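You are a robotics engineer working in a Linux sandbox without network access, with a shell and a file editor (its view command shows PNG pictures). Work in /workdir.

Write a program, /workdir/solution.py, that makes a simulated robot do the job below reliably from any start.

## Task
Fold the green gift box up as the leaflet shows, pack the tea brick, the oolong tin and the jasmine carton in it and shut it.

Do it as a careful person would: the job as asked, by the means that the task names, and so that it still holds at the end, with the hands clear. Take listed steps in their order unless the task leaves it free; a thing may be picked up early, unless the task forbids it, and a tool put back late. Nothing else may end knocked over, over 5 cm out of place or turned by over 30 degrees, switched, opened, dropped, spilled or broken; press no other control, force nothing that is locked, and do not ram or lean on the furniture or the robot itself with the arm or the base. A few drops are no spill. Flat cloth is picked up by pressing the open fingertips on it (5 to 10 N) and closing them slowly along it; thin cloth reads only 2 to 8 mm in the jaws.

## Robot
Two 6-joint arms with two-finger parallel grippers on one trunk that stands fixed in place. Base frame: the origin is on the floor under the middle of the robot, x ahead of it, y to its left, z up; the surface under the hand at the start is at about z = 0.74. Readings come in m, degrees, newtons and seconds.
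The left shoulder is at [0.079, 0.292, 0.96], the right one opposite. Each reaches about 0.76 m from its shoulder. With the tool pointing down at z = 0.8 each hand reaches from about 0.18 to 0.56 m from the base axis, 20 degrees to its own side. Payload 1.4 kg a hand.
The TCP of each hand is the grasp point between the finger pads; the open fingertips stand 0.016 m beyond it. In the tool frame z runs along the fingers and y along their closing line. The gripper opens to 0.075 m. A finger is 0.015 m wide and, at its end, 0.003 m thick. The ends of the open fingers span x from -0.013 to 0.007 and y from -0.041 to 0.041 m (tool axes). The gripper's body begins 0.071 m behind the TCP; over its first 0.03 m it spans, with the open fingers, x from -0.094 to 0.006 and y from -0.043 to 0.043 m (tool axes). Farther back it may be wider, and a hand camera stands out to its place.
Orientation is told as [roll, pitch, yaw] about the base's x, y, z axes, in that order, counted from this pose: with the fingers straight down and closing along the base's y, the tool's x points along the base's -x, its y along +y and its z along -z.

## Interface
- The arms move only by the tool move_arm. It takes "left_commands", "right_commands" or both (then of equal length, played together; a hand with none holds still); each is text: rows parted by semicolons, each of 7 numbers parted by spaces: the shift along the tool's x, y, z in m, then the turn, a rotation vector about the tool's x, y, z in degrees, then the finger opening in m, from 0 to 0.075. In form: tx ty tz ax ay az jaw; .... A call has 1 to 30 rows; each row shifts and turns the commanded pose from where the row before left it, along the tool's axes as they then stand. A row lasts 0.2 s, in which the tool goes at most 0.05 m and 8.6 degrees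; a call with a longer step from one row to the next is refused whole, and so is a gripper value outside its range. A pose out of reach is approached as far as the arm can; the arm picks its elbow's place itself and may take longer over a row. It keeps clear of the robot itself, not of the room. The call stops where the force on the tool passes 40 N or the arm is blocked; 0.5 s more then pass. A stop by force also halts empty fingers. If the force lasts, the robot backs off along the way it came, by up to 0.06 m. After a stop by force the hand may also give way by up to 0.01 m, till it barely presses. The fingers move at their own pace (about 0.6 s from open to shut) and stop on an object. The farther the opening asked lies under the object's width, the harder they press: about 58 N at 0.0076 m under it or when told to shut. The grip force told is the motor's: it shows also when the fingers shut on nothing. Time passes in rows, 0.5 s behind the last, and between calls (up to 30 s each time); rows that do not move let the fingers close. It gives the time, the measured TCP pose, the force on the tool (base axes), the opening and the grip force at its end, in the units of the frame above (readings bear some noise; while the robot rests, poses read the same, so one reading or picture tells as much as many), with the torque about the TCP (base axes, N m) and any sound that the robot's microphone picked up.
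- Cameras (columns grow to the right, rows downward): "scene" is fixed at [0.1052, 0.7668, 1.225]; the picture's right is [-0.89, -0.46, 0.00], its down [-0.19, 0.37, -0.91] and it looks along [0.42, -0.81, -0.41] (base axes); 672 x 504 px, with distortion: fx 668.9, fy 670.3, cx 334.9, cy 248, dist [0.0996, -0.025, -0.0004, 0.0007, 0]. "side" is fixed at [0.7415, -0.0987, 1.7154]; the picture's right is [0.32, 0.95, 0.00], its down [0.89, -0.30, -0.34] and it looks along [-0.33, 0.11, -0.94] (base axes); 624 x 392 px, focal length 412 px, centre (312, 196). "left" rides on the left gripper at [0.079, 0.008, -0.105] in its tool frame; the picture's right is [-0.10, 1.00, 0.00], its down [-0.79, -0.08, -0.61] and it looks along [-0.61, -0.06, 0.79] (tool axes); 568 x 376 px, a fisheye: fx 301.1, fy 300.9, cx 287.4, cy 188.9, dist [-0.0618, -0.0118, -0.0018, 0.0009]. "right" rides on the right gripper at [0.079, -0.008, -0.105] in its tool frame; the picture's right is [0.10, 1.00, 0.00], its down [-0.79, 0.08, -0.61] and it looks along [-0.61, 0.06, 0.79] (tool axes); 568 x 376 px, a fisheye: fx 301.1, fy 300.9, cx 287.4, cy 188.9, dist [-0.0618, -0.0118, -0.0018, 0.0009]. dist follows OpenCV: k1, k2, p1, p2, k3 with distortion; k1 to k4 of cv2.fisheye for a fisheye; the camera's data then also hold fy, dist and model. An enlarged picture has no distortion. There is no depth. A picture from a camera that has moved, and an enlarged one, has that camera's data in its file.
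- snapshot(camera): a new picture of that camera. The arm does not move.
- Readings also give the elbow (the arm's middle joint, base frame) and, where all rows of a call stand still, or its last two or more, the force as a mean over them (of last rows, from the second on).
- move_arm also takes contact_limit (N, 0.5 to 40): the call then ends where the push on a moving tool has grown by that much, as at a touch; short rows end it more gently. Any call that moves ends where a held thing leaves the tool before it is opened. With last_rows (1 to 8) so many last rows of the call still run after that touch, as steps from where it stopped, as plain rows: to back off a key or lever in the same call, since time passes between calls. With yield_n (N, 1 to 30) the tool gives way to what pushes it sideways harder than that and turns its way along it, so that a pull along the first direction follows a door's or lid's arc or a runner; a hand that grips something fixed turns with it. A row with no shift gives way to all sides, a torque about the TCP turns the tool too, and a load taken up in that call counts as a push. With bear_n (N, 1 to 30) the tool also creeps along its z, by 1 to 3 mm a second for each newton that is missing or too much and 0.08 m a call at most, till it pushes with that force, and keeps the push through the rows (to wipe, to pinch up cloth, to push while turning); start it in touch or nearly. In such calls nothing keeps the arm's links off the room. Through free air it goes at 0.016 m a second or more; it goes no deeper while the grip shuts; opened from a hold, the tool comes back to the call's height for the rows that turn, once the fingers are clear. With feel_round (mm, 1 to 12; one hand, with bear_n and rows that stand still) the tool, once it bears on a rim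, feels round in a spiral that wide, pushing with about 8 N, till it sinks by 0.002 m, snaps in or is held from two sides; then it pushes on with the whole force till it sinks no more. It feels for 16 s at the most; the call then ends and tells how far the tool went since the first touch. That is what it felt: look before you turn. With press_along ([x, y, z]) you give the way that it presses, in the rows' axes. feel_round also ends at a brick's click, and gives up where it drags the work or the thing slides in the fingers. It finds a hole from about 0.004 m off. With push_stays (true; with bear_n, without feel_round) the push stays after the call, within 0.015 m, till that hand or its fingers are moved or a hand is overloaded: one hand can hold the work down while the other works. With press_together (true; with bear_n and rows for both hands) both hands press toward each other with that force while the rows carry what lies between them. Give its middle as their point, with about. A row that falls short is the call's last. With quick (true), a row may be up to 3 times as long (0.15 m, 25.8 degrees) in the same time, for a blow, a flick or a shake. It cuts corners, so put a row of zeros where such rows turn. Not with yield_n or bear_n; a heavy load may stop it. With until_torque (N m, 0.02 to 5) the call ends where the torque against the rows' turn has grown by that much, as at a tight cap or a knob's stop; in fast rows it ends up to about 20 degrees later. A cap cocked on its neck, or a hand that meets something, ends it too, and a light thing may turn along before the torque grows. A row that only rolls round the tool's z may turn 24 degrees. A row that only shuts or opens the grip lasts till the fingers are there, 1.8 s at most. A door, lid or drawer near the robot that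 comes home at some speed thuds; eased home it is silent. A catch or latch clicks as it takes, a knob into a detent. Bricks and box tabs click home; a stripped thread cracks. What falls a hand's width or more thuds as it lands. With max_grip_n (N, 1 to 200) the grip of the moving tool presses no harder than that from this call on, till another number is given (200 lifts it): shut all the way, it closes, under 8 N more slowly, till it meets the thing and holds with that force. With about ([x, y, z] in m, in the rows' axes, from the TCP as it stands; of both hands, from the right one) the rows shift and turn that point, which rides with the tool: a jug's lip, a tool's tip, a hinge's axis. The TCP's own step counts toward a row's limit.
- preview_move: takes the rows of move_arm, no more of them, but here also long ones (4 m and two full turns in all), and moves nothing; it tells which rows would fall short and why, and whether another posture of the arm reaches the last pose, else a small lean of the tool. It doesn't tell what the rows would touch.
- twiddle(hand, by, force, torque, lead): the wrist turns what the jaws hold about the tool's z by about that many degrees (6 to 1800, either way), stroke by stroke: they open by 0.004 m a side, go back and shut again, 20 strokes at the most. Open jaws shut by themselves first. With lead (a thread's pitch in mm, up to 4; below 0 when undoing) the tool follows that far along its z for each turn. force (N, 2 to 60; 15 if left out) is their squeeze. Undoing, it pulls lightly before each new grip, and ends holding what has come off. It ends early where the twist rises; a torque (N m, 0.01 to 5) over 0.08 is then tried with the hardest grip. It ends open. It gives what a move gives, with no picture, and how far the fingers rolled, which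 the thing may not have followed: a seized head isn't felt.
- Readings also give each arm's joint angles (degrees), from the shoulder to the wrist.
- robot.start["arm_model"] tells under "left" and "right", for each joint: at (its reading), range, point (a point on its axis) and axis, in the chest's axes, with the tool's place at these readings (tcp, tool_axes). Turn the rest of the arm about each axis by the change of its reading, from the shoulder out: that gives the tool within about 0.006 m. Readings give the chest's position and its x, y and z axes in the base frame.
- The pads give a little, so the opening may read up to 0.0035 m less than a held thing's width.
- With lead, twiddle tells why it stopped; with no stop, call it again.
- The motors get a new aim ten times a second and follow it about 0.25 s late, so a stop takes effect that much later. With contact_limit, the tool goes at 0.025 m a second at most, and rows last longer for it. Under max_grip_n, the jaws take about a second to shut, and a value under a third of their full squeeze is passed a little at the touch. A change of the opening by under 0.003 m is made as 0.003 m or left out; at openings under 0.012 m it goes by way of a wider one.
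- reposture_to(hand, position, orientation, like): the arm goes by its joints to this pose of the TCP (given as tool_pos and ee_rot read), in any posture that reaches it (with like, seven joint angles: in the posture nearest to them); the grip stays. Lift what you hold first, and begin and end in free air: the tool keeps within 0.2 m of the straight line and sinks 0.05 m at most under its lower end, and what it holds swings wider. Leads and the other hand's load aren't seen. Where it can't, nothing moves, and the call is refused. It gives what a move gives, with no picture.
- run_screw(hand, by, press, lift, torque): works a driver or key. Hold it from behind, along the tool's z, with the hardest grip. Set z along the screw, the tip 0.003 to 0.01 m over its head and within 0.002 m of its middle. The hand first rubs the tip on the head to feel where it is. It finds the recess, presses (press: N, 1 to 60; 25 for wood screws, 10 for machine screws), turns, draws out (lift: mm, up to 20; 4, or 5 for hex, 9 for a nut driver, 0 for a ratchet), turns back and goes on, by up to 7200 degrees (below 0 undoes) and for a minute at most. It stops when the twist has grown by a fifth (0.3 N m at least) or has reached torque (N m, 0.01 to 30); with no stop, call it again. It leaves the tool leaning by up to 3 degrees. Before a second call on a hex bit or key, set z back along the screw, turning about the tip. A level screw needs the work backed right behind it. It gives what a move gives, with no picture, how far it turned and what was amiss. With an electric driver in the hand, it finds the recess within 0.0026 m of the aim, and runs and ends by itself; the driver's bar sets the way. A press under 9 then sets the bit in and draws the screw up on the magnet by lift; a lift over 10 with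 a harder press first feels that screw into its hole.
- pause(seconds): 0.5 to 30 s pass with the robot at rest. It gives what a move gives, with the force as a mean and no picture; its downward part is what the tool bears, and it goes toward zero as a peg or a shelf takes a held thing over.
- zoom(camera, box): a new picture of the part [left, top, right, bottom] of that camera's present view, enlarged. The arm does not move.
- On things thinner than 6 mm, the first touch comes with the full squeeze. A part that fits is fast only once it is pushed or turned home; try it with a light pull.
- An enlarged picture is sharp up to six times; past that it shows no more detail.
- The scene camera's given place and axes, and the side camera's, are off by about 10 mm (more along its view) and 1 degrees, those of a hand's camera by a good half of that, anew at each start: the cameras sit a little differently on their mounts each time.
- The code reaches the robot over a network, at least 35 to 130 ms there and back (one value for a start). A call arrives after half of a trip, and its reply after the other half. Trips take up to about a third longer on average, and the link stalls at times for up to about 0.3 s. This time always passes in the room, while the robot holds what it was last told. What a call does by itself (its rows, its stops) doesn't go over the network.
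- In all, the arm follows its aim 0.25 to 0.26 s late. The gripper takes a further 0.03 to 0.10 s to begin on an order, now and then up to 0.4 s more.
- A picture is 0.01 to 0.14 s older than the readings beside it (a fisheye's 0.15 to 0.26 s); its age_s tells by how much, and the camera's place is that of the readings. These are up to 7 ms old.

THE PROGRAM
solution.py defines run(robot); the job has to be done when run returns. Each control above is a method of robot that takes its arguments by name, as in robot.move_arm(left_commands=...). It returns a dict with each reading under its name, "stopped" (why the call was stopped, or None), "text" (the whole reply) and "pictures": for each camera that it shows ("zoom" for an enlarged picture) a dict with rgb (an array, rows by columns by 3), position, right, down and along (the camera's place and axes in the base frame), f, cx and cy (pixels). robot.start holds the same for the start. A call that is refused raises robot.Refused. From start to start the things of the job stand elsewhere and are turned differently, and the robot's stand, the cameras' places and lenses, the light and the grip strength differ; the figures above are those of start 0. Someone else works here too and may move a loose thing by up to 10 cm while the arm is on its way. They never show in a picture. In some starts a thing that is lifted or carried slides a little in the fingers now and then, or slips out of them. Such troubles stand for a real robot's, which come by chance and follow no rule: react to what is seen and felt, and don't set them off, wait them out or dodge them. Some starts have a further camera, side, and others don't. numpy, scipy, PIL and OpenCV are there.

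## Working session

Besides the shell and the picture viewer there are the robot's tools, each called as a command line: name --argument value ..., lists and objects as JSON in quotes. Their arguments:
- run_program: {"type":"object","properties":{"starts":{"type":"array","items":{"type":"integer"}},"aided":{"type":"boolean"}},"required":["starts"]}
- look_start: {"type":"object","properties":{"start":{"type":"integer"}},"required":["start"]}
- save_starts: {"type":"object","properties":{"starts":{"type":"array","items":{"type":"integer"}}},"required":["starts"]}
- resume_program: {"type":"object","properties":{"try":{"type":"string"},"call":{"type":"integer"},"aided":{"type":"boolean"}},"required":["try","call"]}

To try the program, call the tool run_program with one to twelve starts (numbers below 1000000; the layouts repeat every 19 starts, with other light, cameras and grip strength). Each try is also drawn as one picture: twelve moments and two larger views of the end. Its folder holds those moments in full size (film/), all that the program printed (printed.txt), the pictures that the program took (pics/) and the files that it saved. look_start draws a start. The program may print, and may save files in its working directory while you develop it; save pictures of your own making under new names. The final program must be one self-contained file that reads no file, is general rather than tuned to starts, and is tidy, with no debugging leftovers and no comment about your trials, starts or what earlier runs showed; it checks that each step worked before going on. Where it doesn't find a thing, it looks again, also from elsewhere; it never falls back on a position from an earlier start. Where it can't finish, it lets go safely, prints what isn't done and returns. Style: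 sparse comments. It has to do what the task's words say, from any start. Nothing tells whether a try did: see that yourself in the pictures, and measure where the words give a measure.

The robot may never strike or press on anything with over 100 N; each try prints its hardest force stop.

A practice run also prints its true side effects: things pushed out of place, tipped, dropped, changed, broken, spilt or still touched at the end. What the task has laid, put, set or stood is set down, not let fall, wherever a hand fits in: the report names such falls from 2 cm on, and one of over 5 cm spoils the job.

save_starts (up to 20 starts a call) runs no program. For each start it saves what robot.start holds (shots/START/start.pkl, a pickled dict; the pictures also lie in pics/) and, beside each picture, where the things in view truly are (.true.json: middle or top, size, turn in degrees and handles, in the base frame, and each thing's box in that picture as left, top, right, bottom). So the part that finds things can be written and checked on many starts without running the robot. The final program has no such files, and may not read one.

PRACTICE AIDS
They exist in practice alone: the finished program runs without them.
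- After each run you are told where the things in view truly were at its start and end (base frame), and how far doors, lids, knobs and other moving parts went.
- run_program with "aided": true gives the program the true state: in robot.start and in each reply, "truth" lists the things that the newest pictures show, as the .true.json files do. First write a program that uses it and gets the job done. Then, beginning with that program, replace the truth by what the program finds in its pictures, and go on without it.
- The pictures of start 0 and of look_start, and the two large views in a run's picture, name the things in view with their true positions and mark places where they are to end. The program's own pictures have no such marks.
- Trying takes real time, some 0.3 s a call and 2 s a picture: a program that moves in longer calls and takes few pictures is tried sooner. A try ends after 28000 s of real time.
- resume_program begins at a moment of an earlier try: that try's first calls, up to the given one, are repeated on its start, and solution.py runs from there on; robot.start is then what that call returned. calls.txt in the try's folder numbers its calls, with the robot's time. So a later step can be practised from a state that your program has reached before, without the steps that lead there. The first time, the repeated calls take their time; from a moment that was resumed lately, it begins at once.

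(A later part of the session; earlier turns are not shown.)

View /workdir/view/a.png

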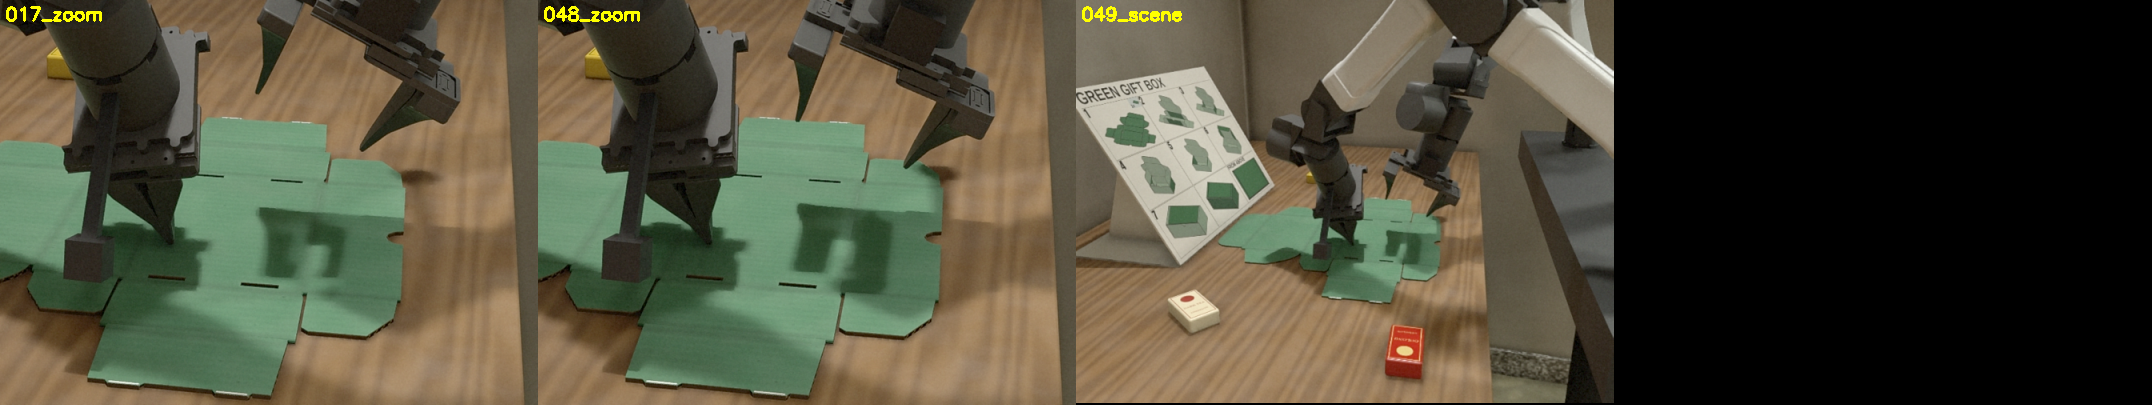

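```bash
cd /workdir; ls -la dev runs; cat dev/box.py
```

```text
dev:
total 540
drwxr-xr-x 2 agent agent   4096 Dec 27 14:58 .
drwxr-xr-x 8 agent agent   4096 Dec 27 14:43 ..
-rw-r--r-- 1 agent agent   2682 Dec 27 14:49 box.py
-rw-r--r-- 1 agent agent   1045 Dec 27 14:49 cal1.py
-rw-r--r-- 1 agent agent   2679 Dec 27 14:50 cal2.py
-rw-r--r-- 1 agent agent   1062 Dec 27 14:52 cal3.py
-rw-r--r-- 1 agent agent 286148 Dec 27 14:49 cal_6.pkl
-rw-r--r-- 1 agent agent 144041 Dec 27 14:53 cal_7.pkl
-rw-r--r-- 1 agent agent    767 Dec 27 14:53 cals.py
-rw-r--r-- 1 agent agent   1529 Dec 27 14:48 cam.py
-rw-r--r-- 1 agent agent   1525 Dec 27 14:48 dv.py
-rw-r--r-- 1 agent agent   1266 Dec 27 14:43 e1.py
-rw-r--r-- 1 agent agent   1075 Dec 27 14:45 e2.py
-rw-r--r-- 1 agent agent   1401 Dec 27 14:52 e3.py
-rw-r--r-- 1 agent agent   1128 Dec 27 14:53 e4.py
-rw-r--r-- 1 agent agent   1131 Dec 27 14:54 e5.py
-rw-r--r-- 1 agent agent   1374 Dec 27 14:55 e6.py
-rw-r--r-- 1 agent agent   1039 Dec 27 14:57 e7.py
-rw-r--r-- 1 agent agent   1356 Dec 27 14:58 e8.py
-rw-r--r-- 1 agent agent   1759 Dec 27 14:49 flat.py
-rw-r--r-- 1 agent agent   1047 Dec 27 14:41 geo.py
-rw-r--r-- 1 agent agent   1868 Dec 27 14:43 kin.py
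-rw-r--r-- 1 agent agent   5190 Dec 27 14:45 lib0.py
-rw-r--r-- 1 agent agent   5879 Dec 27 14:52 lib1.py
-rwxr-xr-x 1 agent agent     78 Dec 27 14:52 mk.sh
-rw-r--r-- 1 agent agent    708 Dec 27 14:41 mont.py
-rw-r--r-- 1 agent agent    665 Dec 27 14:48 rect.py
-rw-r--r-- 1 agent agent   1201 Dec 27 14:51 stiff.py
-rw-r--r-- 1 agent agent    739 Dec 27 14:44 v.py

runs:
total 52
drwxr-xr-x 13 agent agent 4096 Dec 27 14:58 .
drwxr-xr-x  8 agent agent 4096 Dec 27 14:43 ..
drwxr-xr-x  4 agent agent 4096 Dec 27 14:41 002_start0
drwxr-xr-x  4 agent agent 4096 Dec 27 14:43 003_start0
drwxr-xr-x  4 agent agent 4096 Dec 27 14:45 004_start8
drwxr-xr-x  4 agent agent 4096 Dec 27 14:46 005_start8
drwxr-xr-x  4 agent agent 4096 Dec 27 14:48 006_start9
drwxr-xr-x  4 agent agent 4096 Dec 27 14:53 007_start8
drwxr-xr-x  4 agent agent 4096 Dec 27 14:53 008_start8
drwxr-xr-x  4 agent agent 4096 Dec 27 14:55 009_start8
drwxr-xr-x  4 agent agent 4096 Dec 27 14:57 010_start8
drwxr-xr-x  4 agent agent 4096 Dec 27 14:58 011_start8
drwxr-xr-x  4 agent agent 4096 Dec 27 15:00 012_start8
def _panels():
    """name: (parent, point on the crease, crease axis, outline of the flat card in mm)."""
    def sym(h): return h+[(-x,y) for x,y in h[::-1]]
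    def symy(h): return h+[(x,-y) for x,y in h[::-1]]
    P={'base':(None,(0,0),X,[(93,-54),(93,54),(-93,54),(-93,-54)]),
       'front':('base',(0,-54),-X,sym([(90,-54),(90,-111.5),(10.7,-111.5),(9.3,-106.2),(5.3,-102.2),(0.1,-100.8)])),
       'back':('base',(0,54),X,sym([(90,54),(90,112)])),
       'lid':('back',(0,112),X,sym([(82,112),(82,216.2)])),
       'tuck':('lid',(0,216.2),X,sym([(77,216.2),(77,247),(75.5,254.7),(71.1,261.1),(64.7,265.5),(57,267)]))}
    ear=[(90,57.3),(135.5,57.3),(139.2,61),(139.2,93.5),(114.2,107.8),(90,109.3)]
    side={'fear':('front',90,[(x,-y) for x,y in ear]),'bear':('back',90,ear),
          'outer':('base',93,symy([(93,54),(98,55),(151.3,55)])),
          'top':('outer',151.3,symy([(151.3,51.2),(158,50.9)])),
          'inner':('top',158,symy([(158,50.9),(213,48.2)])),
          'wing':('lid',82,[(82,113.9),(90.4,115.3),(97.8,118.8),(105.5,124.5),(114,133.7),(122.2,144.6),(130.3,158.4),(130.3,192),(82,208.5)])}
    for n,(par,x0,poly) in side.items():
        for t,sg in (('L',-1),('R',1)):
            P[n+t]=(par if par in P else par+t,(sg*x0,0),-sg*Y,[(sg*x,y) for x,y in poly])
    out={}
    for n,(par,h,ax,poly) in P.items():
        poly=np.array(poly,float)/1e3
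        if cv2.contourArea(poly.astype(np.float32),True)<0: poly=poly[::-1]
        out[n]=(par,np.r_[np.array(h)/1e3,HALF],ax,poly)
    return out
HALF=0.0015
PANELS=_panels()
NAMES=list(PANELS)
def frames(ang):
    F={'base':np.eye(4)}
    for n,(par,h,ax,_) in PANELS.items():
        if par:
            R=rodr(ax,np.radians(ang.get(n,0.)));F[n]=F[par]@T(R,h-R@h)
    return F
def _samples(step=0.003):
    out=[]
    for i,(n,(par,h,ax,poly)) in enumerate(PANELS.items()):
        loops=[poly]
        if n=='base': loops+=[np.array([(84.,16.7),(84,39.5),(88.7,39.5),(88.7,16.7)])[::sx*sy]*(sx,sy)/1e3 for sx in (1,-1) for sy in (1,-1)]
        for L in loops:
            for a,b in zip(L,np.roll(L,-1,0)):
                l=np.linalg.norm(b-a);k=int(round(l/step))
                for u in (np.arange(k)+0.5)/max(k,1):
                    p=a+(b-a)*u;d=(b-a)/l;o=np.array([d[1],-d[0]])
                    nb=[j for j,m in enumerate(NAMES) if j!=i and cv2.pointPolygonTest(PANELS[m][3].astype(np.float32),tuple(map(float,p+o*0.0005)),False)>0]
                    out.append((i,nb[0] if nb else -1,*p,*d))
    out=np.array(out);z=np.zeros((len(out),1))
    return out[:,0].astype(int),out[:,1].astype(int),np.c_[out[:,2:4],z+HALF],np.c_[out[:,4:6],z]
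S_PANEL,S_NEXT,S_POINT,S_DIR=_samples()
```

```bash
cd /workdir; cat dev/kin.py dev/cam.py dev/lib1.py dev/mk.sh dev/cals.py
```

```text
import numpy as np
from scipy.spatial.transform import Rotation as Rot
R0=np.diag([-1.,1.,-1.])
def rv(v): return Rot.from_rotvec(v).as_matrix()
def rot(ax,deg): 
    ax=np.asarray(ax,float); return rv(ax/np.linalg.norm(ax)*np.radians(deg))
def logR(R): return Rot.from_matrix(R).as_rotvec()
def rpy2R(e): return Rot.from_euler('xyz',e,degrees=True).as_matrix()@R0
def R2rpy(R): return Rot.from_matrix(R@R0).as_euler('xyz',degrees=True)
def T(R=np.eye(3),p=(0,0,0)):
    M=np.eye(4);M[:3,:3]=R;M[:3,3]=p;return M
def inv(M): return T(M[:3,:3].T,-M[:3,:3].T@M[:3,3])
X,Y,Z=np.eye(3)
def rodr(a,t):
    K=np.array([[0,-a[2],a[1]],[a[2],0,-a[0]],[-a[1],a[0],0]])
    return np.eye(3)+np.sin(t)*K+(1-np.cos(t))*K@K
class Chain:
    def __init__(s,m,chest):
        k=[0,1,3,4,5,6]
        s.at=np.radians(np.array(m['at'])[k]);s.rng=np.radians(np.array(m['range'])[k])
        s.pt=np.array(m['point'])[k]+chest;ax=np.array(m['axis'])[k];s.ax=ax/np.linalg.norm(ax,axis=1)[:,None]
        s.tool=T(Rot.from_matrix(np.array(m['tool_axes']).T).as_matrix(),np.array(m['tcp'])+chest)
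    def fk(s,q,full=False):
        R=np.eye(3);p=np.zeros(3);P=[];A=[]
        for i in range(6):
            P.append(R@s.pt[i]+p);A.append(R@s.ax[i])
            r=rodr(s.ax[i],q[i]-s.at[i]);p=p+R@(s.pt[i]-r@s.pt[i]);R=R@r
        M=T(R,p)@s.tool
        if not full: return M
        P=np.array(P);A=np.array(A)
        return M,np.r_[np.cross(A,M[:3,3]-P).T,A.T],P
    def ik(s,M,q=None):
        q=(s.at if q is None else q).copy()
        for it in range(60):
            F,J,_=s.fk(q,True)
            e=np.r_[M[:3,3]-F[:3,3],0.2*logR(M[:3,:3]@F[:3,:3].T)];J[3:]*=0.2
            if np.linalg.norm(e)<1e-5: break
            d=np.linalg.solve(J.T@J+1e-5*np.eye(6),J.T@e);d*=min(1,0.4/np.abs(d).max())
            q=np.clip(q+d,s.rng[:,0],s.rng[:,1])
        return q,np.linalg.norm(e)
import cv2
class Cam:
    def __init__(s,p):
        s.rgb=p['rgb'];s.h,s.w=s.rgb.shape[:2]
        s.T=T(Rot.from_matrix(np.c_[p['right'],p['down'],p['along']]).as_matrix(),p['position'])
        s.f=np.array([p['f'],p.get('fy',p['f'])]);s.c=np.array([p['cx'],p['cy']],float)
        s.k=np.array(p.get('dist',[0]*5),float);s.fish=p.get('model')=='fisheye'
    def px(s,P):
        r=np.hypot(P[...,0],P[...,1])+1e-12;k=s.k
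        if s.fish:
            t=np.minimum(np.arctan2(r,P[...,2]),1.5);t2=t*t
            xy=P[...,:2]*(t*(1+t2*(k[0]+t2*(k[1]+t2*(k[2]+t2*k[3]))))/r)[...,None]
        else:
            xy=P[...,:2]/np.maximum(P[...,2:],1e-3);x,y=xy[...,0],xy[...,1];r2=np.minimum(x*x+y*y,1.)
            xy=xy*(1+r2*(k[0]+r2*(k[1]+r2*k[4])))[...,None]+np.stack([2*k[2]*x*y+k[3]*(r2+2*x*x),k[2]*(r2+2*y*y)+2*k[3]*x*y],-1)
        return xy*s.f+s.c
    def proj(s,P,M=None):
        M=s.T if M is None else M
        return s.px((np.asarray(P)-M[:3,3])@M[:3,:3])
    def rays(s,uv):
        d=(np.asarray(uv,float)-s.c)/s.f;k=s.k
        if s.fish:
            r=np.linalg.norm(d,axis=-1)+1e-12;t=r.copy()
            for _ in range(12): t2=np.minimum(t,1.4)**2;t=r/(1+t2*(k[0]+t2*(k[1]+t2*(k[2]+t2*k[3]))))
            return np.concatenate([d*(np.sin(t)/r)[...,None],np.cos(t)[...,None]],-1)
        xy=d.copy()
        for _ in range(6): xy+=d-(s.px(np.concatenate([xy,np.ones_like(xy[...,:1])],-1))-s.c)/s.f
        v=np.concatenate([xy,np.ones_like(xy[...,:1])],-1);return v/np.linalg.norm(v,axis=-1,keepdims=True)
import pickle,time
KP=np.array([80,80,80,10,10,10.]);JJ=[0,1,3,4,5,6]
L_,R_='left','right'
class Arm:
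    def __init__(s,name,start):
        s.name=name;s.ch=Chain(start['arm_model'][name],np.array([0,0,0.96]));s.off=np.zeros(6);s.update(start)
        s.qc=s.q.copy();s.jaw=s.width
    def update(s,r):
        h=s.name;s.q=s.ch.ik(T(rpy2R(r[h+'_ee_rot']),r[h+'_tool_pos']),np.radians(np.array(r[h+'_joint angles'])[JJ]))[0];s.width=r[h+'_grip_width']
    def pose(s): return s.ch.fk(s.q+s.off)
    def solve(s,M,F=None,seed=None,at=(0,0,0.016)):
        q,e=s.ch.ik(M,(s.qc if seed is None else seed)+s.off)
        if e>1e-3: print('IK FAIL',s.name,round(e,4),np.degrees(q).round())
        if F is not None:
            J=s.ch.fk(q,True)[1];q=q+J.T@np.r_[F,np.cross(M[:3,:3]@np.array(at),F)]/KP
        return q-s.off
    def force(s):
        M,J,_=s.ch.fk(s.q,True);Jt=J[:3]+np.cross(J[3:].T,M[:3,2]*0.016).T;w=1/np.array([.5,.5,.5,.08,.08,.08])
        return np.linalg.lstsq(Jt.T*w[:,None],KP*(s.qc-s.q)*w,rcond=None)[0]
class W:
    "waypoint: tool pose in the box frame, force on the world in the box frame, jaw"
    def __init__(s,M,F=None,jaw=None,at=(0,0,0.016)): s.M=M;s.F=F;s.jaw=jaw;s.at=at
class Bot:
    def __init__(s,robot):
        s.r=robot;s.last=robot.start;s.log=[];s.B=np.eye(4);s.tr={};s.n=0
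        s.arm={h:Arm(h,robot.start) for h in (L_,R_)};s.note(robot.start,'start',{});s.cams=dict(robot.start.get('pictures',{}))
    def note(s,r,name,kw):
        s.last={**s.last,**r};s.n+=name!='start'
        if 'left_tool_pos' in r:
            for a in s.arm.values(): a.update(r)
        for t in r.get('truth') or []: s.tr[t['name'].replace('green gift box ','')]=t
        s.log.append((name,kw,{k:v for k,v in r.items() if k!='pictures'},{h:(a.q.copy(),a.qc.copy()) for h,a in s.arm.items()}))
        return r
    def snap(s,c): return s.note(s.r.snapshot(camera=c),'snap',{'camera':c})
    def zoom(s,c,box): return s.note(s.r.zoom(camera=c,box=[float(b) for b in box]),'zoom',{'camera':c})
    def go(s,left=None,right=None,step=0.03,turn=7.,hold=0,**kw):
        way={h:(w if isinstance(w,list) else [w]) for h,w in ((L_,left),(R_,right)) if w is not None}
        n=max(len(w) for w in way.values());seq={h:[(s.arm[h].qc,s.arm[h].jaw)] for h in way}
        for i in range(n):
            tg={};k=1
            for h in way:
                a=s.arm[h];w=way[h][min(i,len(way[h])-1)];w=w if isinstance(w,W) else W(w);q0,j0=seq[h][-1]
                q=q0 if w.M is None else a.solve(s.B@w.M,None if w.F is None else s.B[:3,:3]@np.array(w.F,float),q0,w.at)
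                tg[h]=(q,j0 if w.jaw is None else w.jaw)
                P=[a.ch.fk(q0+(q-q0)*u) for u in np.linspace(0,1,7)]
                for A,Bq in zip(P,P[1:]): k=max(k,6*np.linalg.norm(Bq[:3,3]-A[:3,3])/step,6*np.degrees(np.linalg.norm(logR(A[:3,:3].T@Bq[:3,:3])))/turn)
            k=int(np.ceil(k-1e-6))
            for h in way:
                q0=seq[h][-1][0];seq[h]+=[(q0+(tg[h][0]-q0)*j/k,tg[h][1]) for j in range(1,k+1)]
        for h in way: seq[h]+=[seq[h][-1]]*hold
        N=len(seq[h])-1
        for i in range(0,N,30):
            args={}
            for h in way:
                a=s.arm[h];part=seq[h][i:i+31];P=[a.ch.fk(q) for q,_ in part];rows=[]
                for A,Bq,(q,j) in zip(P,P[1:],part[1:]):
                    d=inv(A)@Bq;rows.append(' '.join('%.6f'%v for v in np.r_[d[:3,3],np.degrees(logR(d[:3,:3])),j]))
                args[h+'_commands']=';'.join(rows);a.qc,a.jaw=part[-1]
            r=s.note(s.r.move_arm(**args,**kw),'move',kw)
            x=[l for l in r['text'].split('\n') if not l.startswith(('left_','right_','chest','clock')) and 'joints allow' not in l]
            if x: print('TEXT #%d'%s.n,[l[:260] for l in x])
            for h in way:
                if r['stopped'] or h+' hand out of reach' in r['text']: s.arm[h].qc=s.arm[h].q.copy()
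            if r['stopped']: print('STOPPED',r['stopped']);break
        return r
    def tip(s,h,off=(0,0,0.016)): return pt(inv(s.B)@s.arm[h].pose(),off)
    def show(s,h,tag='',off=(0,0,0.016)):
        a=s.arm[h];f=lambda v,k='%.1f':' '.join(k%x for x in v)
        print(tag,'#%d'%s.n,h[0],'tip',f(1e3*s.tip(h,off)),'| f',f(s.B[:3,:3].T@a.force()),'g%.1f'%(1e3*a.width),s.ang())
    def ang(s):
        t={t['name'].replace('green gift box ',''):t for t in s.last.get('truth') or []}
        b=t.get('green gift box');o=''
        if b:
            d=inv(s.B)@np.r_[b['centre'],1];y=(b['yaw']-np.degrees(np.arctan2(s.B[1,0],s.B[0,0]))+180)%360-180
            if np.abs(d[:2]).max()>0.0015 or abs(y)>1 or b['tilt']>0 or d[2]>0.0025: o='BOX %.0f %.0f %.0f y%.0f t%.0f '%(*(d[:3]*1e3),y,b['tilt'])
        sh=lambda n:{'lid':'lid','tuck flap':'tuck'}.get(n) or ''.join(w[0] for w in n.split()).upper()
        return o+' '.join('%s=%.0f'%(sh(n),v['now']) for n,v in sorted(t.items()) if 'now' in v and abs(v['now'])>0.5)
    def save(s): pickle.dump(s.log,open('log.pkl','wb'))
    def look(s,c,p,w):
        cam=s.cams.get(c) or s.snap(c)['pictures'][c];s.cams[c]=cam
        d=pt(s.B,p)-cam['position'];u=cam['cx']+cam['f']*(d@cam['right'])/(d@cam['along']);v=cam['cy']+cam['f']*(d@cam['down'])/(d@cam['along'])
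        H,W=cam['rgb'].shape[:2];w=w*cam['f']/(d@cam['along']);h=w*H/W
        u=np.clip(u,w/2,W-w/2);v=np.clip(v,h/2,H-h/2)
        return s.zoom(c,[u-w/2,v-h/2,u+w/2,v+h/2])
np.set_printoptions(suppress=True,precision=4,linewidth=200)
def tool(zdir,xdir):
    z=np.asarray(zdir,float);z=z/np.linalg.norm(z);x=np.asarray(xdir,float);x=x-z*(x@z);x/=np.linalg.norm(x)
    return np.c_[x,np.cross(z,x),z]
def tip(R,p,off=(0,0,0.016)): return T(R,np.asarray(p,float)-R@np.asarray(off))
def pt(M,p): return M[:3,:3]@np.asarray(p,float)+M[:3,3]
def setup(robot,st):
    b=Bot(robot);b.B=np.array(CAL[st]['B'])
    for h in b.arm: b.arm[h].off=np.radians(CAL[st][h])
    return b
#!/bin/bash
cd /workdir/dev; cat kin.py lib1.py cals.py "$@" > ../solution.py
CAL={}
CAL[9]={'B': [[0.07249, 0.99737, 0.0, 0.36423], [-0.99737, 0.07249, 0.0, 0.01042], [0.0, 0.0, 1.0, 0.74], [0.0, 0.0, 0.0, 1.0]], 'left': [-0.605, 0.886, -0.946, 1.803, 1.06, 4.777], 'left_mount': [0.00151, -0.00312, 0.00287, 0.00149, -0.00173, -0.00538], 'right': [0.273, -0.448, 0.799, -0.569, 1.405, 3.076], 'right_mount': [0.0005, 0.00099, -0.01519, 0.00589, 0.00559, 0.00544]}
CAL[8]={'B': [[0.01733, 0.99985, 0.0, 0.427], [-0.99985, 0.01733, 0.0, 0.0092], [0.0, 0.0, 1.0, 0.74], [0.0, 0.0, 0.0, 1.0]], 'left': [1.77, -1.501, 2.698, -3.742, 2.691, -0.839], 'left_mount': [-0.0014, -0.00274, -0.00547, 0.00721, -0.00041, 0.00127], 'right': [0.793, -1.857, 3.299, -4.031, 1.029, 4.438], 'right_mount': [-0.00022, 0.00252, -3e-05, -0.00456, 0.0091, 0.00936]}
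```

View /workdir/start0/pics/000_side.png

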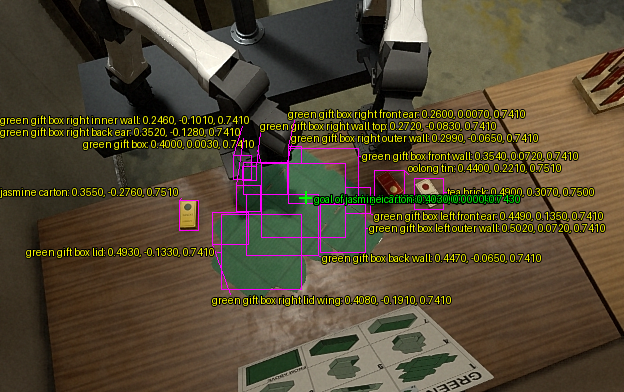

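```bash
cd /workdir; cat dev/e8.py dev/e6.py dev/flat.py dev/dv.py dev/v.py dev/cal1.py dev/cal2.py; ls view; ls runs/012_start8 runs/012_start8/*/ | head -60
```

```text
def run(robot):
    b=setup(robot,8)
    RL=tool([0.8,-0.2,-1],[-1,0,0]);hp=[-0.03,0.03,0.003];x=0.04
    def RR(tilt): t=np.radians(tilt);return tool([-0.0,np.sin(t),-np.cos(t)],[1,0,0])
    R=RR(22);sg=-np.sign(R[1,1]);o=(0,sg*0.0375,0.016)
    b.go(left=W(tip(RL,[-0.03,0.03,0.1]),jaw=0.0),right=W(tip(R,[x,-0.12,0.06],o),jaw=0.075))
    b.go(left=[tip(RL,[-0.03,0.03,0.015]),tip(RL,hp),W(tip(RL,hp),[0,0,-28])],step=0.01);b.show(L_)
    b.snap('scene')
    b.go(right=[tip(R,[x,-0.122,0.02],o),W(tip(R,[x,-0.12,0.0],o),[0,0,-4],at=o),W(tip(R,[x,-0.1115,0.0],o),[0,8,-4],at=o)],step=0.008);b.show(R_,'',o)
    def at(a,tilt=22,r=0.0575,fr=0,ft=0):
        t=np.radians(a);e=np.array([0,-np.cos(t),np.sin(t)]);n=np.array([0,np.sin(t),np.cos(t)])
        return W(tip(RR(tilt),np.array([x,-0.054,0.0015])+r*e-0.0015*n,o),-fr*e+ft*n,at=o)
    for a,fr in ((0,8),(4,8),(8,8),(12,8),(16,7),(22,6),(30,5),(40,3),(50,1)):
        b.go(right=at(a,fr=fr,ft=3),step=0.005);b.show(R_,a,o)
    b.look('scene',[0,-0.03,0.02],0.35)
    for a in (45,30,15,30,60,75,90,75,60,45,60,90,105,120,100,80,60,90,120,135,150,120,100,80,60):
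        b.go(right=at(a,22 if a<100 else 22+(a-100)*0.5,0.045),step=0.006);b.show(R_,a,o)
    b.look('scene',[0,-0.03,0.02],0.35);b.snap('scene')
    for i in range(3): b.note(robot.pause(seconds=20),'pause',{});b.show(R_)
    b.save()
def run(robot):
    b=setup(robot,8)
    RL=tool([0.7,0,-1],[-1,0,0]);hp=[-0.06,0.01,0.003];x=0.06
    def RR(tilt): t=np.radians(tilt);return tool([0,np.sin(t),-np.cos(t)],[1,0,0])
    R=RR(28);sg=-np.sign(R[1,1]);o=(0,sg*0.0375,0.016)
    b.go(left=W(tip(RL,[-0.06,0,0.1]),jaw=0.0),right=W(tip(R,[x,-0.12,0.1],o),jaw=0.075))
    b.go(left=[tip(RL,[-0.06,0,0.015]),tip(RL,hp),W(tip(RL,hp),[0,0,-18])],right=tip(R,[x,-0.122,0.015],o),step=0.01);b.show(L_)
    b.snap(L_);b.snap(R_)
    b.go(right=W(tip(R,[x,-0.12,0.0],o),[0,0,-2],at=o),step=0.005);b.show(R_,'',o)
    for f in (2,4,5):
        b.go(right=W(tip(R,[x,-0.1115,0.0],o),[0,f,-1.5],at=o),step=0.005);b.show(R_,f,o)
    b.snap(R_)
    b.look('scene',[x,-0.11,0.01],0.15)
    for fz in (0,1,2,3):
        b.go(right=W(tip(R,[x,-0.1115,0.0],o),[0,5,fz],at=o),step=0.005);b.show(R_,fz,o)
    b.look('scene',[0,-0.03,0.02],0.35)
    def at(a,tilt=10,r=0.04):
        t=np.radians(a);return tip(RR(tilt),[x,-0.054-r*np.cos(t)-0.0015*np.sin(t),0.0015+r*np.sin(t)-0.0015*np.cos(t)],o)
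    for a in (30,45,60,75,90,75,60,45,30,60,90,105,120,100,80,60,90,120,135,150,120,100,80):
        b.go(right=at(a,max(10,40-a/3) if a<100 else 10+(a-100)*0.6),step=0.006);b.show(R_,a,o)
    b.look('scene',[0,-0.03,0.02],0.35);b.snap('scene')
    for i in range(3): b.note(robot.pause(seconds=20),'pause',{});b.show(R_)
    b.save()
def green(rgb):
    a=rgb.astype(np.float32);return (a[...,1]-a[...,0])/(a[...,1]+a[...,0]+12)
def sample(im,uv): return cv2.remap(im,uv[...,0].astype(np.float32)-0.5,uv[...,1].astype(np.float32)-0.5,cv2.INTER_LINEAR,borderValue=np.nan)
def fit_flat(cam,M,widths=(25,16,10,6,4,3,3),mask=None,dbg=None):
    "M: camera pose in the box frame"
    k=S_NEXT<0;P=S_POINT[k]+[0,0,HALF];D=S_DIR[k];O=np.cross(D,Z)
    a=cv2.GaussianBlur(cam.rgb.astype(np.float32),(0,0),0.6);G=a[...,1]-a[...,0];g=green(a)
    for w in widths:
        uv=cam.proj(P,M);t=cam.proj(P+D*1e-3,M)-uv;t/=np.linalg.norm(t,axis=1)[:,None];n=np.c_[-t[:,1],t[:,0]]
        n*=np.sign(((cam.proj(P+O*1e-3,M)-uv)*n).sum(1))[:,None]
        s=np.arange(-w-2,w+2.1,0.5);q=uv[:,None]+n[:,None]*s[None,:,None]
        pr=np.nan_to_num(sample(G,q));pg=sample(g,q)
        d=(pr[:,3:-5]-pr[:,5:-3]);ok=(pg[:,:-8]>0.10)&(pg[:,8:]<0.06)
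        if mask is not None: ok&=sample(mask,q)[:,4:-4]<0.5
        d=np.where(ok,d,0)*np.exp(-0.5*(s[4:-4]/w)**2);j=np.clip(d.argmax(1),1,d.shape[1]-2);r=np.arange(len(j))
        raw=pr[:,3:-5]-pr[:,5:-3];y0,y1,y2=raw[r,j-1],raw[r,j],raw[r,j+1]
        e=s[4:-4][j]+0.5*np.clip(0.5*(y0-y2)/np.minimum(y0-2*y1+y2,-1e-6),-1,1);good=d[r,j]>2
        J=[]
        for i in range(6):
            v=np.zeros(6);v[i]=1e-5;J.append(((cam.proj(P,M@T(rv(v[3:]),v[:3]))-uv)*n).sum(1)/1e-5)
        J=np.array(J).T[good];e=e[good];x=np.zeros(6)
        if len(e)<20: return M,None,0,9
        for _ in range(6):
            W=1/(1+((e-J@x)/(w/5))**2)**2;H=J.T@(J*W[:,None])
            x=np.linalg.solve(H+np.diag([1e4]*3+[4e2]*3)*w,J.T@(W*e))
        M=M@T(rv(x[3:]),x[:3])
    res=e-J@x;inl=np.abs(res)<1.2
    return M,H,int(inl.sum()),float(np.sqrt((res[inl]**2).mean()))
import json,glob,os,pickle,sys
for f in ('kin.py','cam.py'): exec(open('/workdir/dev/'+f).read())
from mont import mont
np.set_printoptions(suppress=True,precision=4,linewidth=200)
def load(f):
    p=json.load(open(f[:-4]+'.json'));p['rgb']=cv2.imread(f)[...,::-1].copy();return p
def rundir(n): return glob.glob(f'/workdir/runs/{n:03d}_*')[0]
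def pics(n,kind=''): return sorted(glob.glob(rundir(n)+f'/pics/*{kind}.png'),key=lambda s:int(os.path.basename(s).split('_')[0]))
CEN={'back wall':(0,.083),'front wall':(0,-.083),'left outer wall':(-.1225,0),'right outer wall':(.1225,0),'left wall top':(-.1548,0),'right wall top':(.1548,0),'left inner wall':(-.1866,0),'right inner wall':(.1866,0),'lid':(0,.1645),'left front ear':(-.1137,-.0817),'right front ear':(.1137,-.0817),'left back ear':(-.1137,.0817),'right back ear':(.1137,.0817)}
def truebox(things):
    A=[];Bq=[]
    for t in things:
        n=t['name'].replace('green gift box ','')
        if n in CEN: A.append(CEN[n]);Bq.append(t['centre'][:2])
        if n=='green gift box': A.append((0,0));Bq.append(t['centre'][:2])
    A=np.array(A);Bq=np.array(Bq);a=A-A.mean(0);b=Bq-Bq.mean(0)
    th=np.arctan2((a[:,0]*b[:,1]-a[:,1]*b[:,0]).sum(),(a*b).sum());R=rot(Z,np.degrees(th))
    return T(R,np.r_[Bq.mean(0)-R[:2,:2]@A.mean(0),0.74])
def startbox(i):
    return truebox([t for c in ('scene','side','left','right') if os.path.exists(f'/workdir/shots/{i}/pics/000_{c}.true.json') for t in json.load(open(f'/workdir/shots/{i}/pics/000_{c}.true.json'))['things']])
import sys,glob,os
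from mont import *
a=sys.argv[1:]
d=sorted(glob.glob('/workdir/runs/*'),key=lambda s:int(os.path.basename(s).split('_')[0]))[-1] if not a or a[0]=='.' else glob.glob(f'/workdir/runs/{int(a[0]):03d}_*')[0]
f=sorted(glob.glob(d+'/pics/*.png'),key=lambda s:int(os.path.basename(s).split('_')[0]))
f=[x for x in f if not os.path.basename(x).startswith('000')]
if len(a)>1: f=eval('f['+a[1]+']') if ':' in a[1] else [x for x in f if int(os.path.basename(x).split('_')[0]) in eval('['+a[1]+']')]
cols=int(a[2]) if len(a)>2 else 3;sc=float(a[3]) if len(a)>3 else 0.7
ims=[(255*(cv2.imread(x)/255.)**0.7).astype(np.uint8) for x in f]
mont(ims,cols,sc,'/workdir/view/a.png',[os.path.basename(x)[:-4] for x in f]);print(d,len(f))
from dv import *
for f in ('box.py','flat.py'): exec(open(f).read())
run=int(sys.argv[1]);st=int(rundir(run).split('start')[1]);B=startbox(st%19)
L=pickle.load(open(rundir(run)+'/log.pkl','rb'));out={}
ims=[]
for h in ('left','right'):
    snaps=[i for i,l in enumerate(L) if l[0]=='snap' and l[1]['camera']==h];F=[f for f in pics(run,h) if '/000_' not in f];out[h]=[]
    for i,f in zip(snaps,F):
        c=Cam(load(f));M0=inv(B)@c.T;M,H,n,rms=fit_flat(c,M0)
        M,H,n,rms=fit_flat(c,M,(8,5,3,3))
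        r=L[i-1][2];d=inv(M0)@M
        out[h].append(dict(M=B@M,H=H,n=n,rms=rms,nom=c.T,r=r,prev=L[i-3][2] if i>3 else r,cmd=L[i-1][3][h]))
        print(h,i,n,'%.2f'%rms,(B[:3,:3]@(M-M0)[:3,3]*1e3).round(1),np.degrees(logR((B@M)[:3,:3]@c.T[:3,:3].T)).round(2),r[h+'_joint angles'])
        im=c.rgb[...,::-1].copy()
        for u in c.proj(S_POINT[S_NEXT<0]+[0,0,HALF],M): cv2.circle(im,tuple(int(x*4-2) for x in u),2,(0,0,255),-1,8,2)
        ims.append(im)
pickle.dump(out,open(f'cal_{run}.pkl','wb'));mont(ims[::4],4,0.8,'../view/a.png')
from dv import *
from scipy.optimize import least_squares
run=int(sys.argv[1]);D=pickle.load(open(f'cal_{run}.pkl','rb'));L=pickle.load(open(rundir(run)+'/log.pkl','rb'));S=L[0][2]
K=[0,1,3,4,5,6]
def grav(ch,q):
    M,J,P=ch.fk(q,True);A=J[3:].T
    pts=[(1,(P[1]+P[2])/2,1.4),(2,(P[2]+P[3])/2,1.0),(3,(P[3]+P[4])/2,0.45),(4,(P[4]+P[5])/2,0.4),(5,(M@[-0.04,0,-0.1,1])[:3],0.7)]
    return np.array([sum(np.cross(p-P[j],[0,0,-9.81*m])@A[j] for i,p,m in pts if i>=j) for j in range(6)])
for h in D:
    ch=Chain(S['arm_model'][h],np.array([0,0,0.96]));d=D[h]
    Q=np.array([ch.ik(T(rpy2R(x['r'][h+'_ee_rot']),x['r'][h+'_tool_pos']),np.radians(np.array(x['r'][h+'_joint angles'])[K]))[0] for x in d])
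    print('ik vs reading',np.degrees(np.abs(Q-np.radians(np.array([x['r'][h+'_joint angles'] for x in d])[:,K])).max(0)))
    mounts=[inv(ch.fk(q))@x['nom'] for q,x in zip(Q,d)];mount=mounts[0];print(np.std([m[:3,3] for m in mounts],0),np.mean([m[:3,3] for m in mounts],0),np.mean([m[:3,:3] for m in mounts],0).T.ravel())
    G=np.array([grav(ch,q) for q in Q])
    # direction of last motion
    Dr=[]
    for q,x in zip(Q,d):
        a=T(rpy2R(x['prev'][h+'_ee_rot']),x['prev'][h+'_tool_pos']) if h+'_ee_rot' in x['prev'] else ch.fk(q);b=ch.fk(q)
        m=T(b[:3,:3]@rv(0.1*logR(b[:3,:3].T@a[:3,:3])),b[:3,3]+0.1*(a[:3,3]-b[:3,3]));Dr.append(np.tanh((q-ch.ik(m,q)[0])/0.002))
    Dr=np.array(Dr)
    def res(x,use,raw=False):
        x=x.reshape(-1,6);o=[]
        for q,g,dr,dd,mt in zip(Q,G,Dr,d,mounts):
            dq=x[0].copy()
            f={'g':g,'sg':np.tanh(g/0.05),'dir':dr,'gain':q-Q.mean(0),'sq':(q-Q.mean(0))**2}
            for i,u in enumerate(use): dq+=x[3+i]*f[u]
            M=T(rv(x[2,3:]),x[2,:3])@ch.fk(q+dq)@mt@T(rv(x[1,3:]),x[1,:3]);e=inv(dd['M'])@M
            if raw: o.append(np.r_[((M@inv(mt)-dd['M']@inv(mt))@[0,0,0.016,1])[:3]*1e3,np.degrees(logR(M[:3,:3]@dd['M'][:3,:3].T))])
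            else: o.append(np.r_[e[:3,3]/0.0007,logR(e[:3,:3])/0.003])
        if raw: return np.array(o)
        return np.r_[np.ravel(o),x[0]/0.05,x[1,:3]/0.005,x[1,3:]/0.012,x[2,:3]/0.0003,x[2,3:]/0.001,x[3:].ravel()/0.03]
    for use in ([],['g'],['dir'],['sg'],['gain'],['g','dir'],['g','dir','sg'],['g','dir','sg','gain'],['g','dir','sg','gain','sq']):
        s=least_squares(res,np.zeros(18+6*len(use)),args=(use,));r=res(s.x,use,True);x=s.x.reshape(-1,6)
        print(h,use,'cost %.0f'%s.cost,'rms',np.sqrt((r**2).mean(0)).round(2))
        if len(use) in (0,4):
            print('   off',np.degrees(x[0]).round(2),'mount',(x[1,:3]*1e3).round(1),np.degrees(x[1,3:]).round(2))
            for i,u in enumerate(use): print('   ',u,np.degrees(x[3+i]).round(2))
a.png
leaf.png
rect.png
scenes.png
sides.png
runs/012_start8:
calls.txt
film
film.png
log.pkl
pics
printed.txt
solution.py

runs/012_start8/film/:
00_0s.png
01_9s.png
02_15s.png
03_21s.png
04_27s.png
05_32s.png
06_44s.png
07_49s.png
08_51s.png
09_71s.png
10_112s.png
11_112s.png

runs/012_start8/pics/:
000_left.json
000_left.png
000_right.json
000_right.png
000_scene.json
000_scene.png
000_side.json
000_side.png
004_scene.json
004_scene.png
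017_zoom.json
017_zoom.png
048_zoom.json
048_zoom.png
049_scene.json
049_scene.png
```

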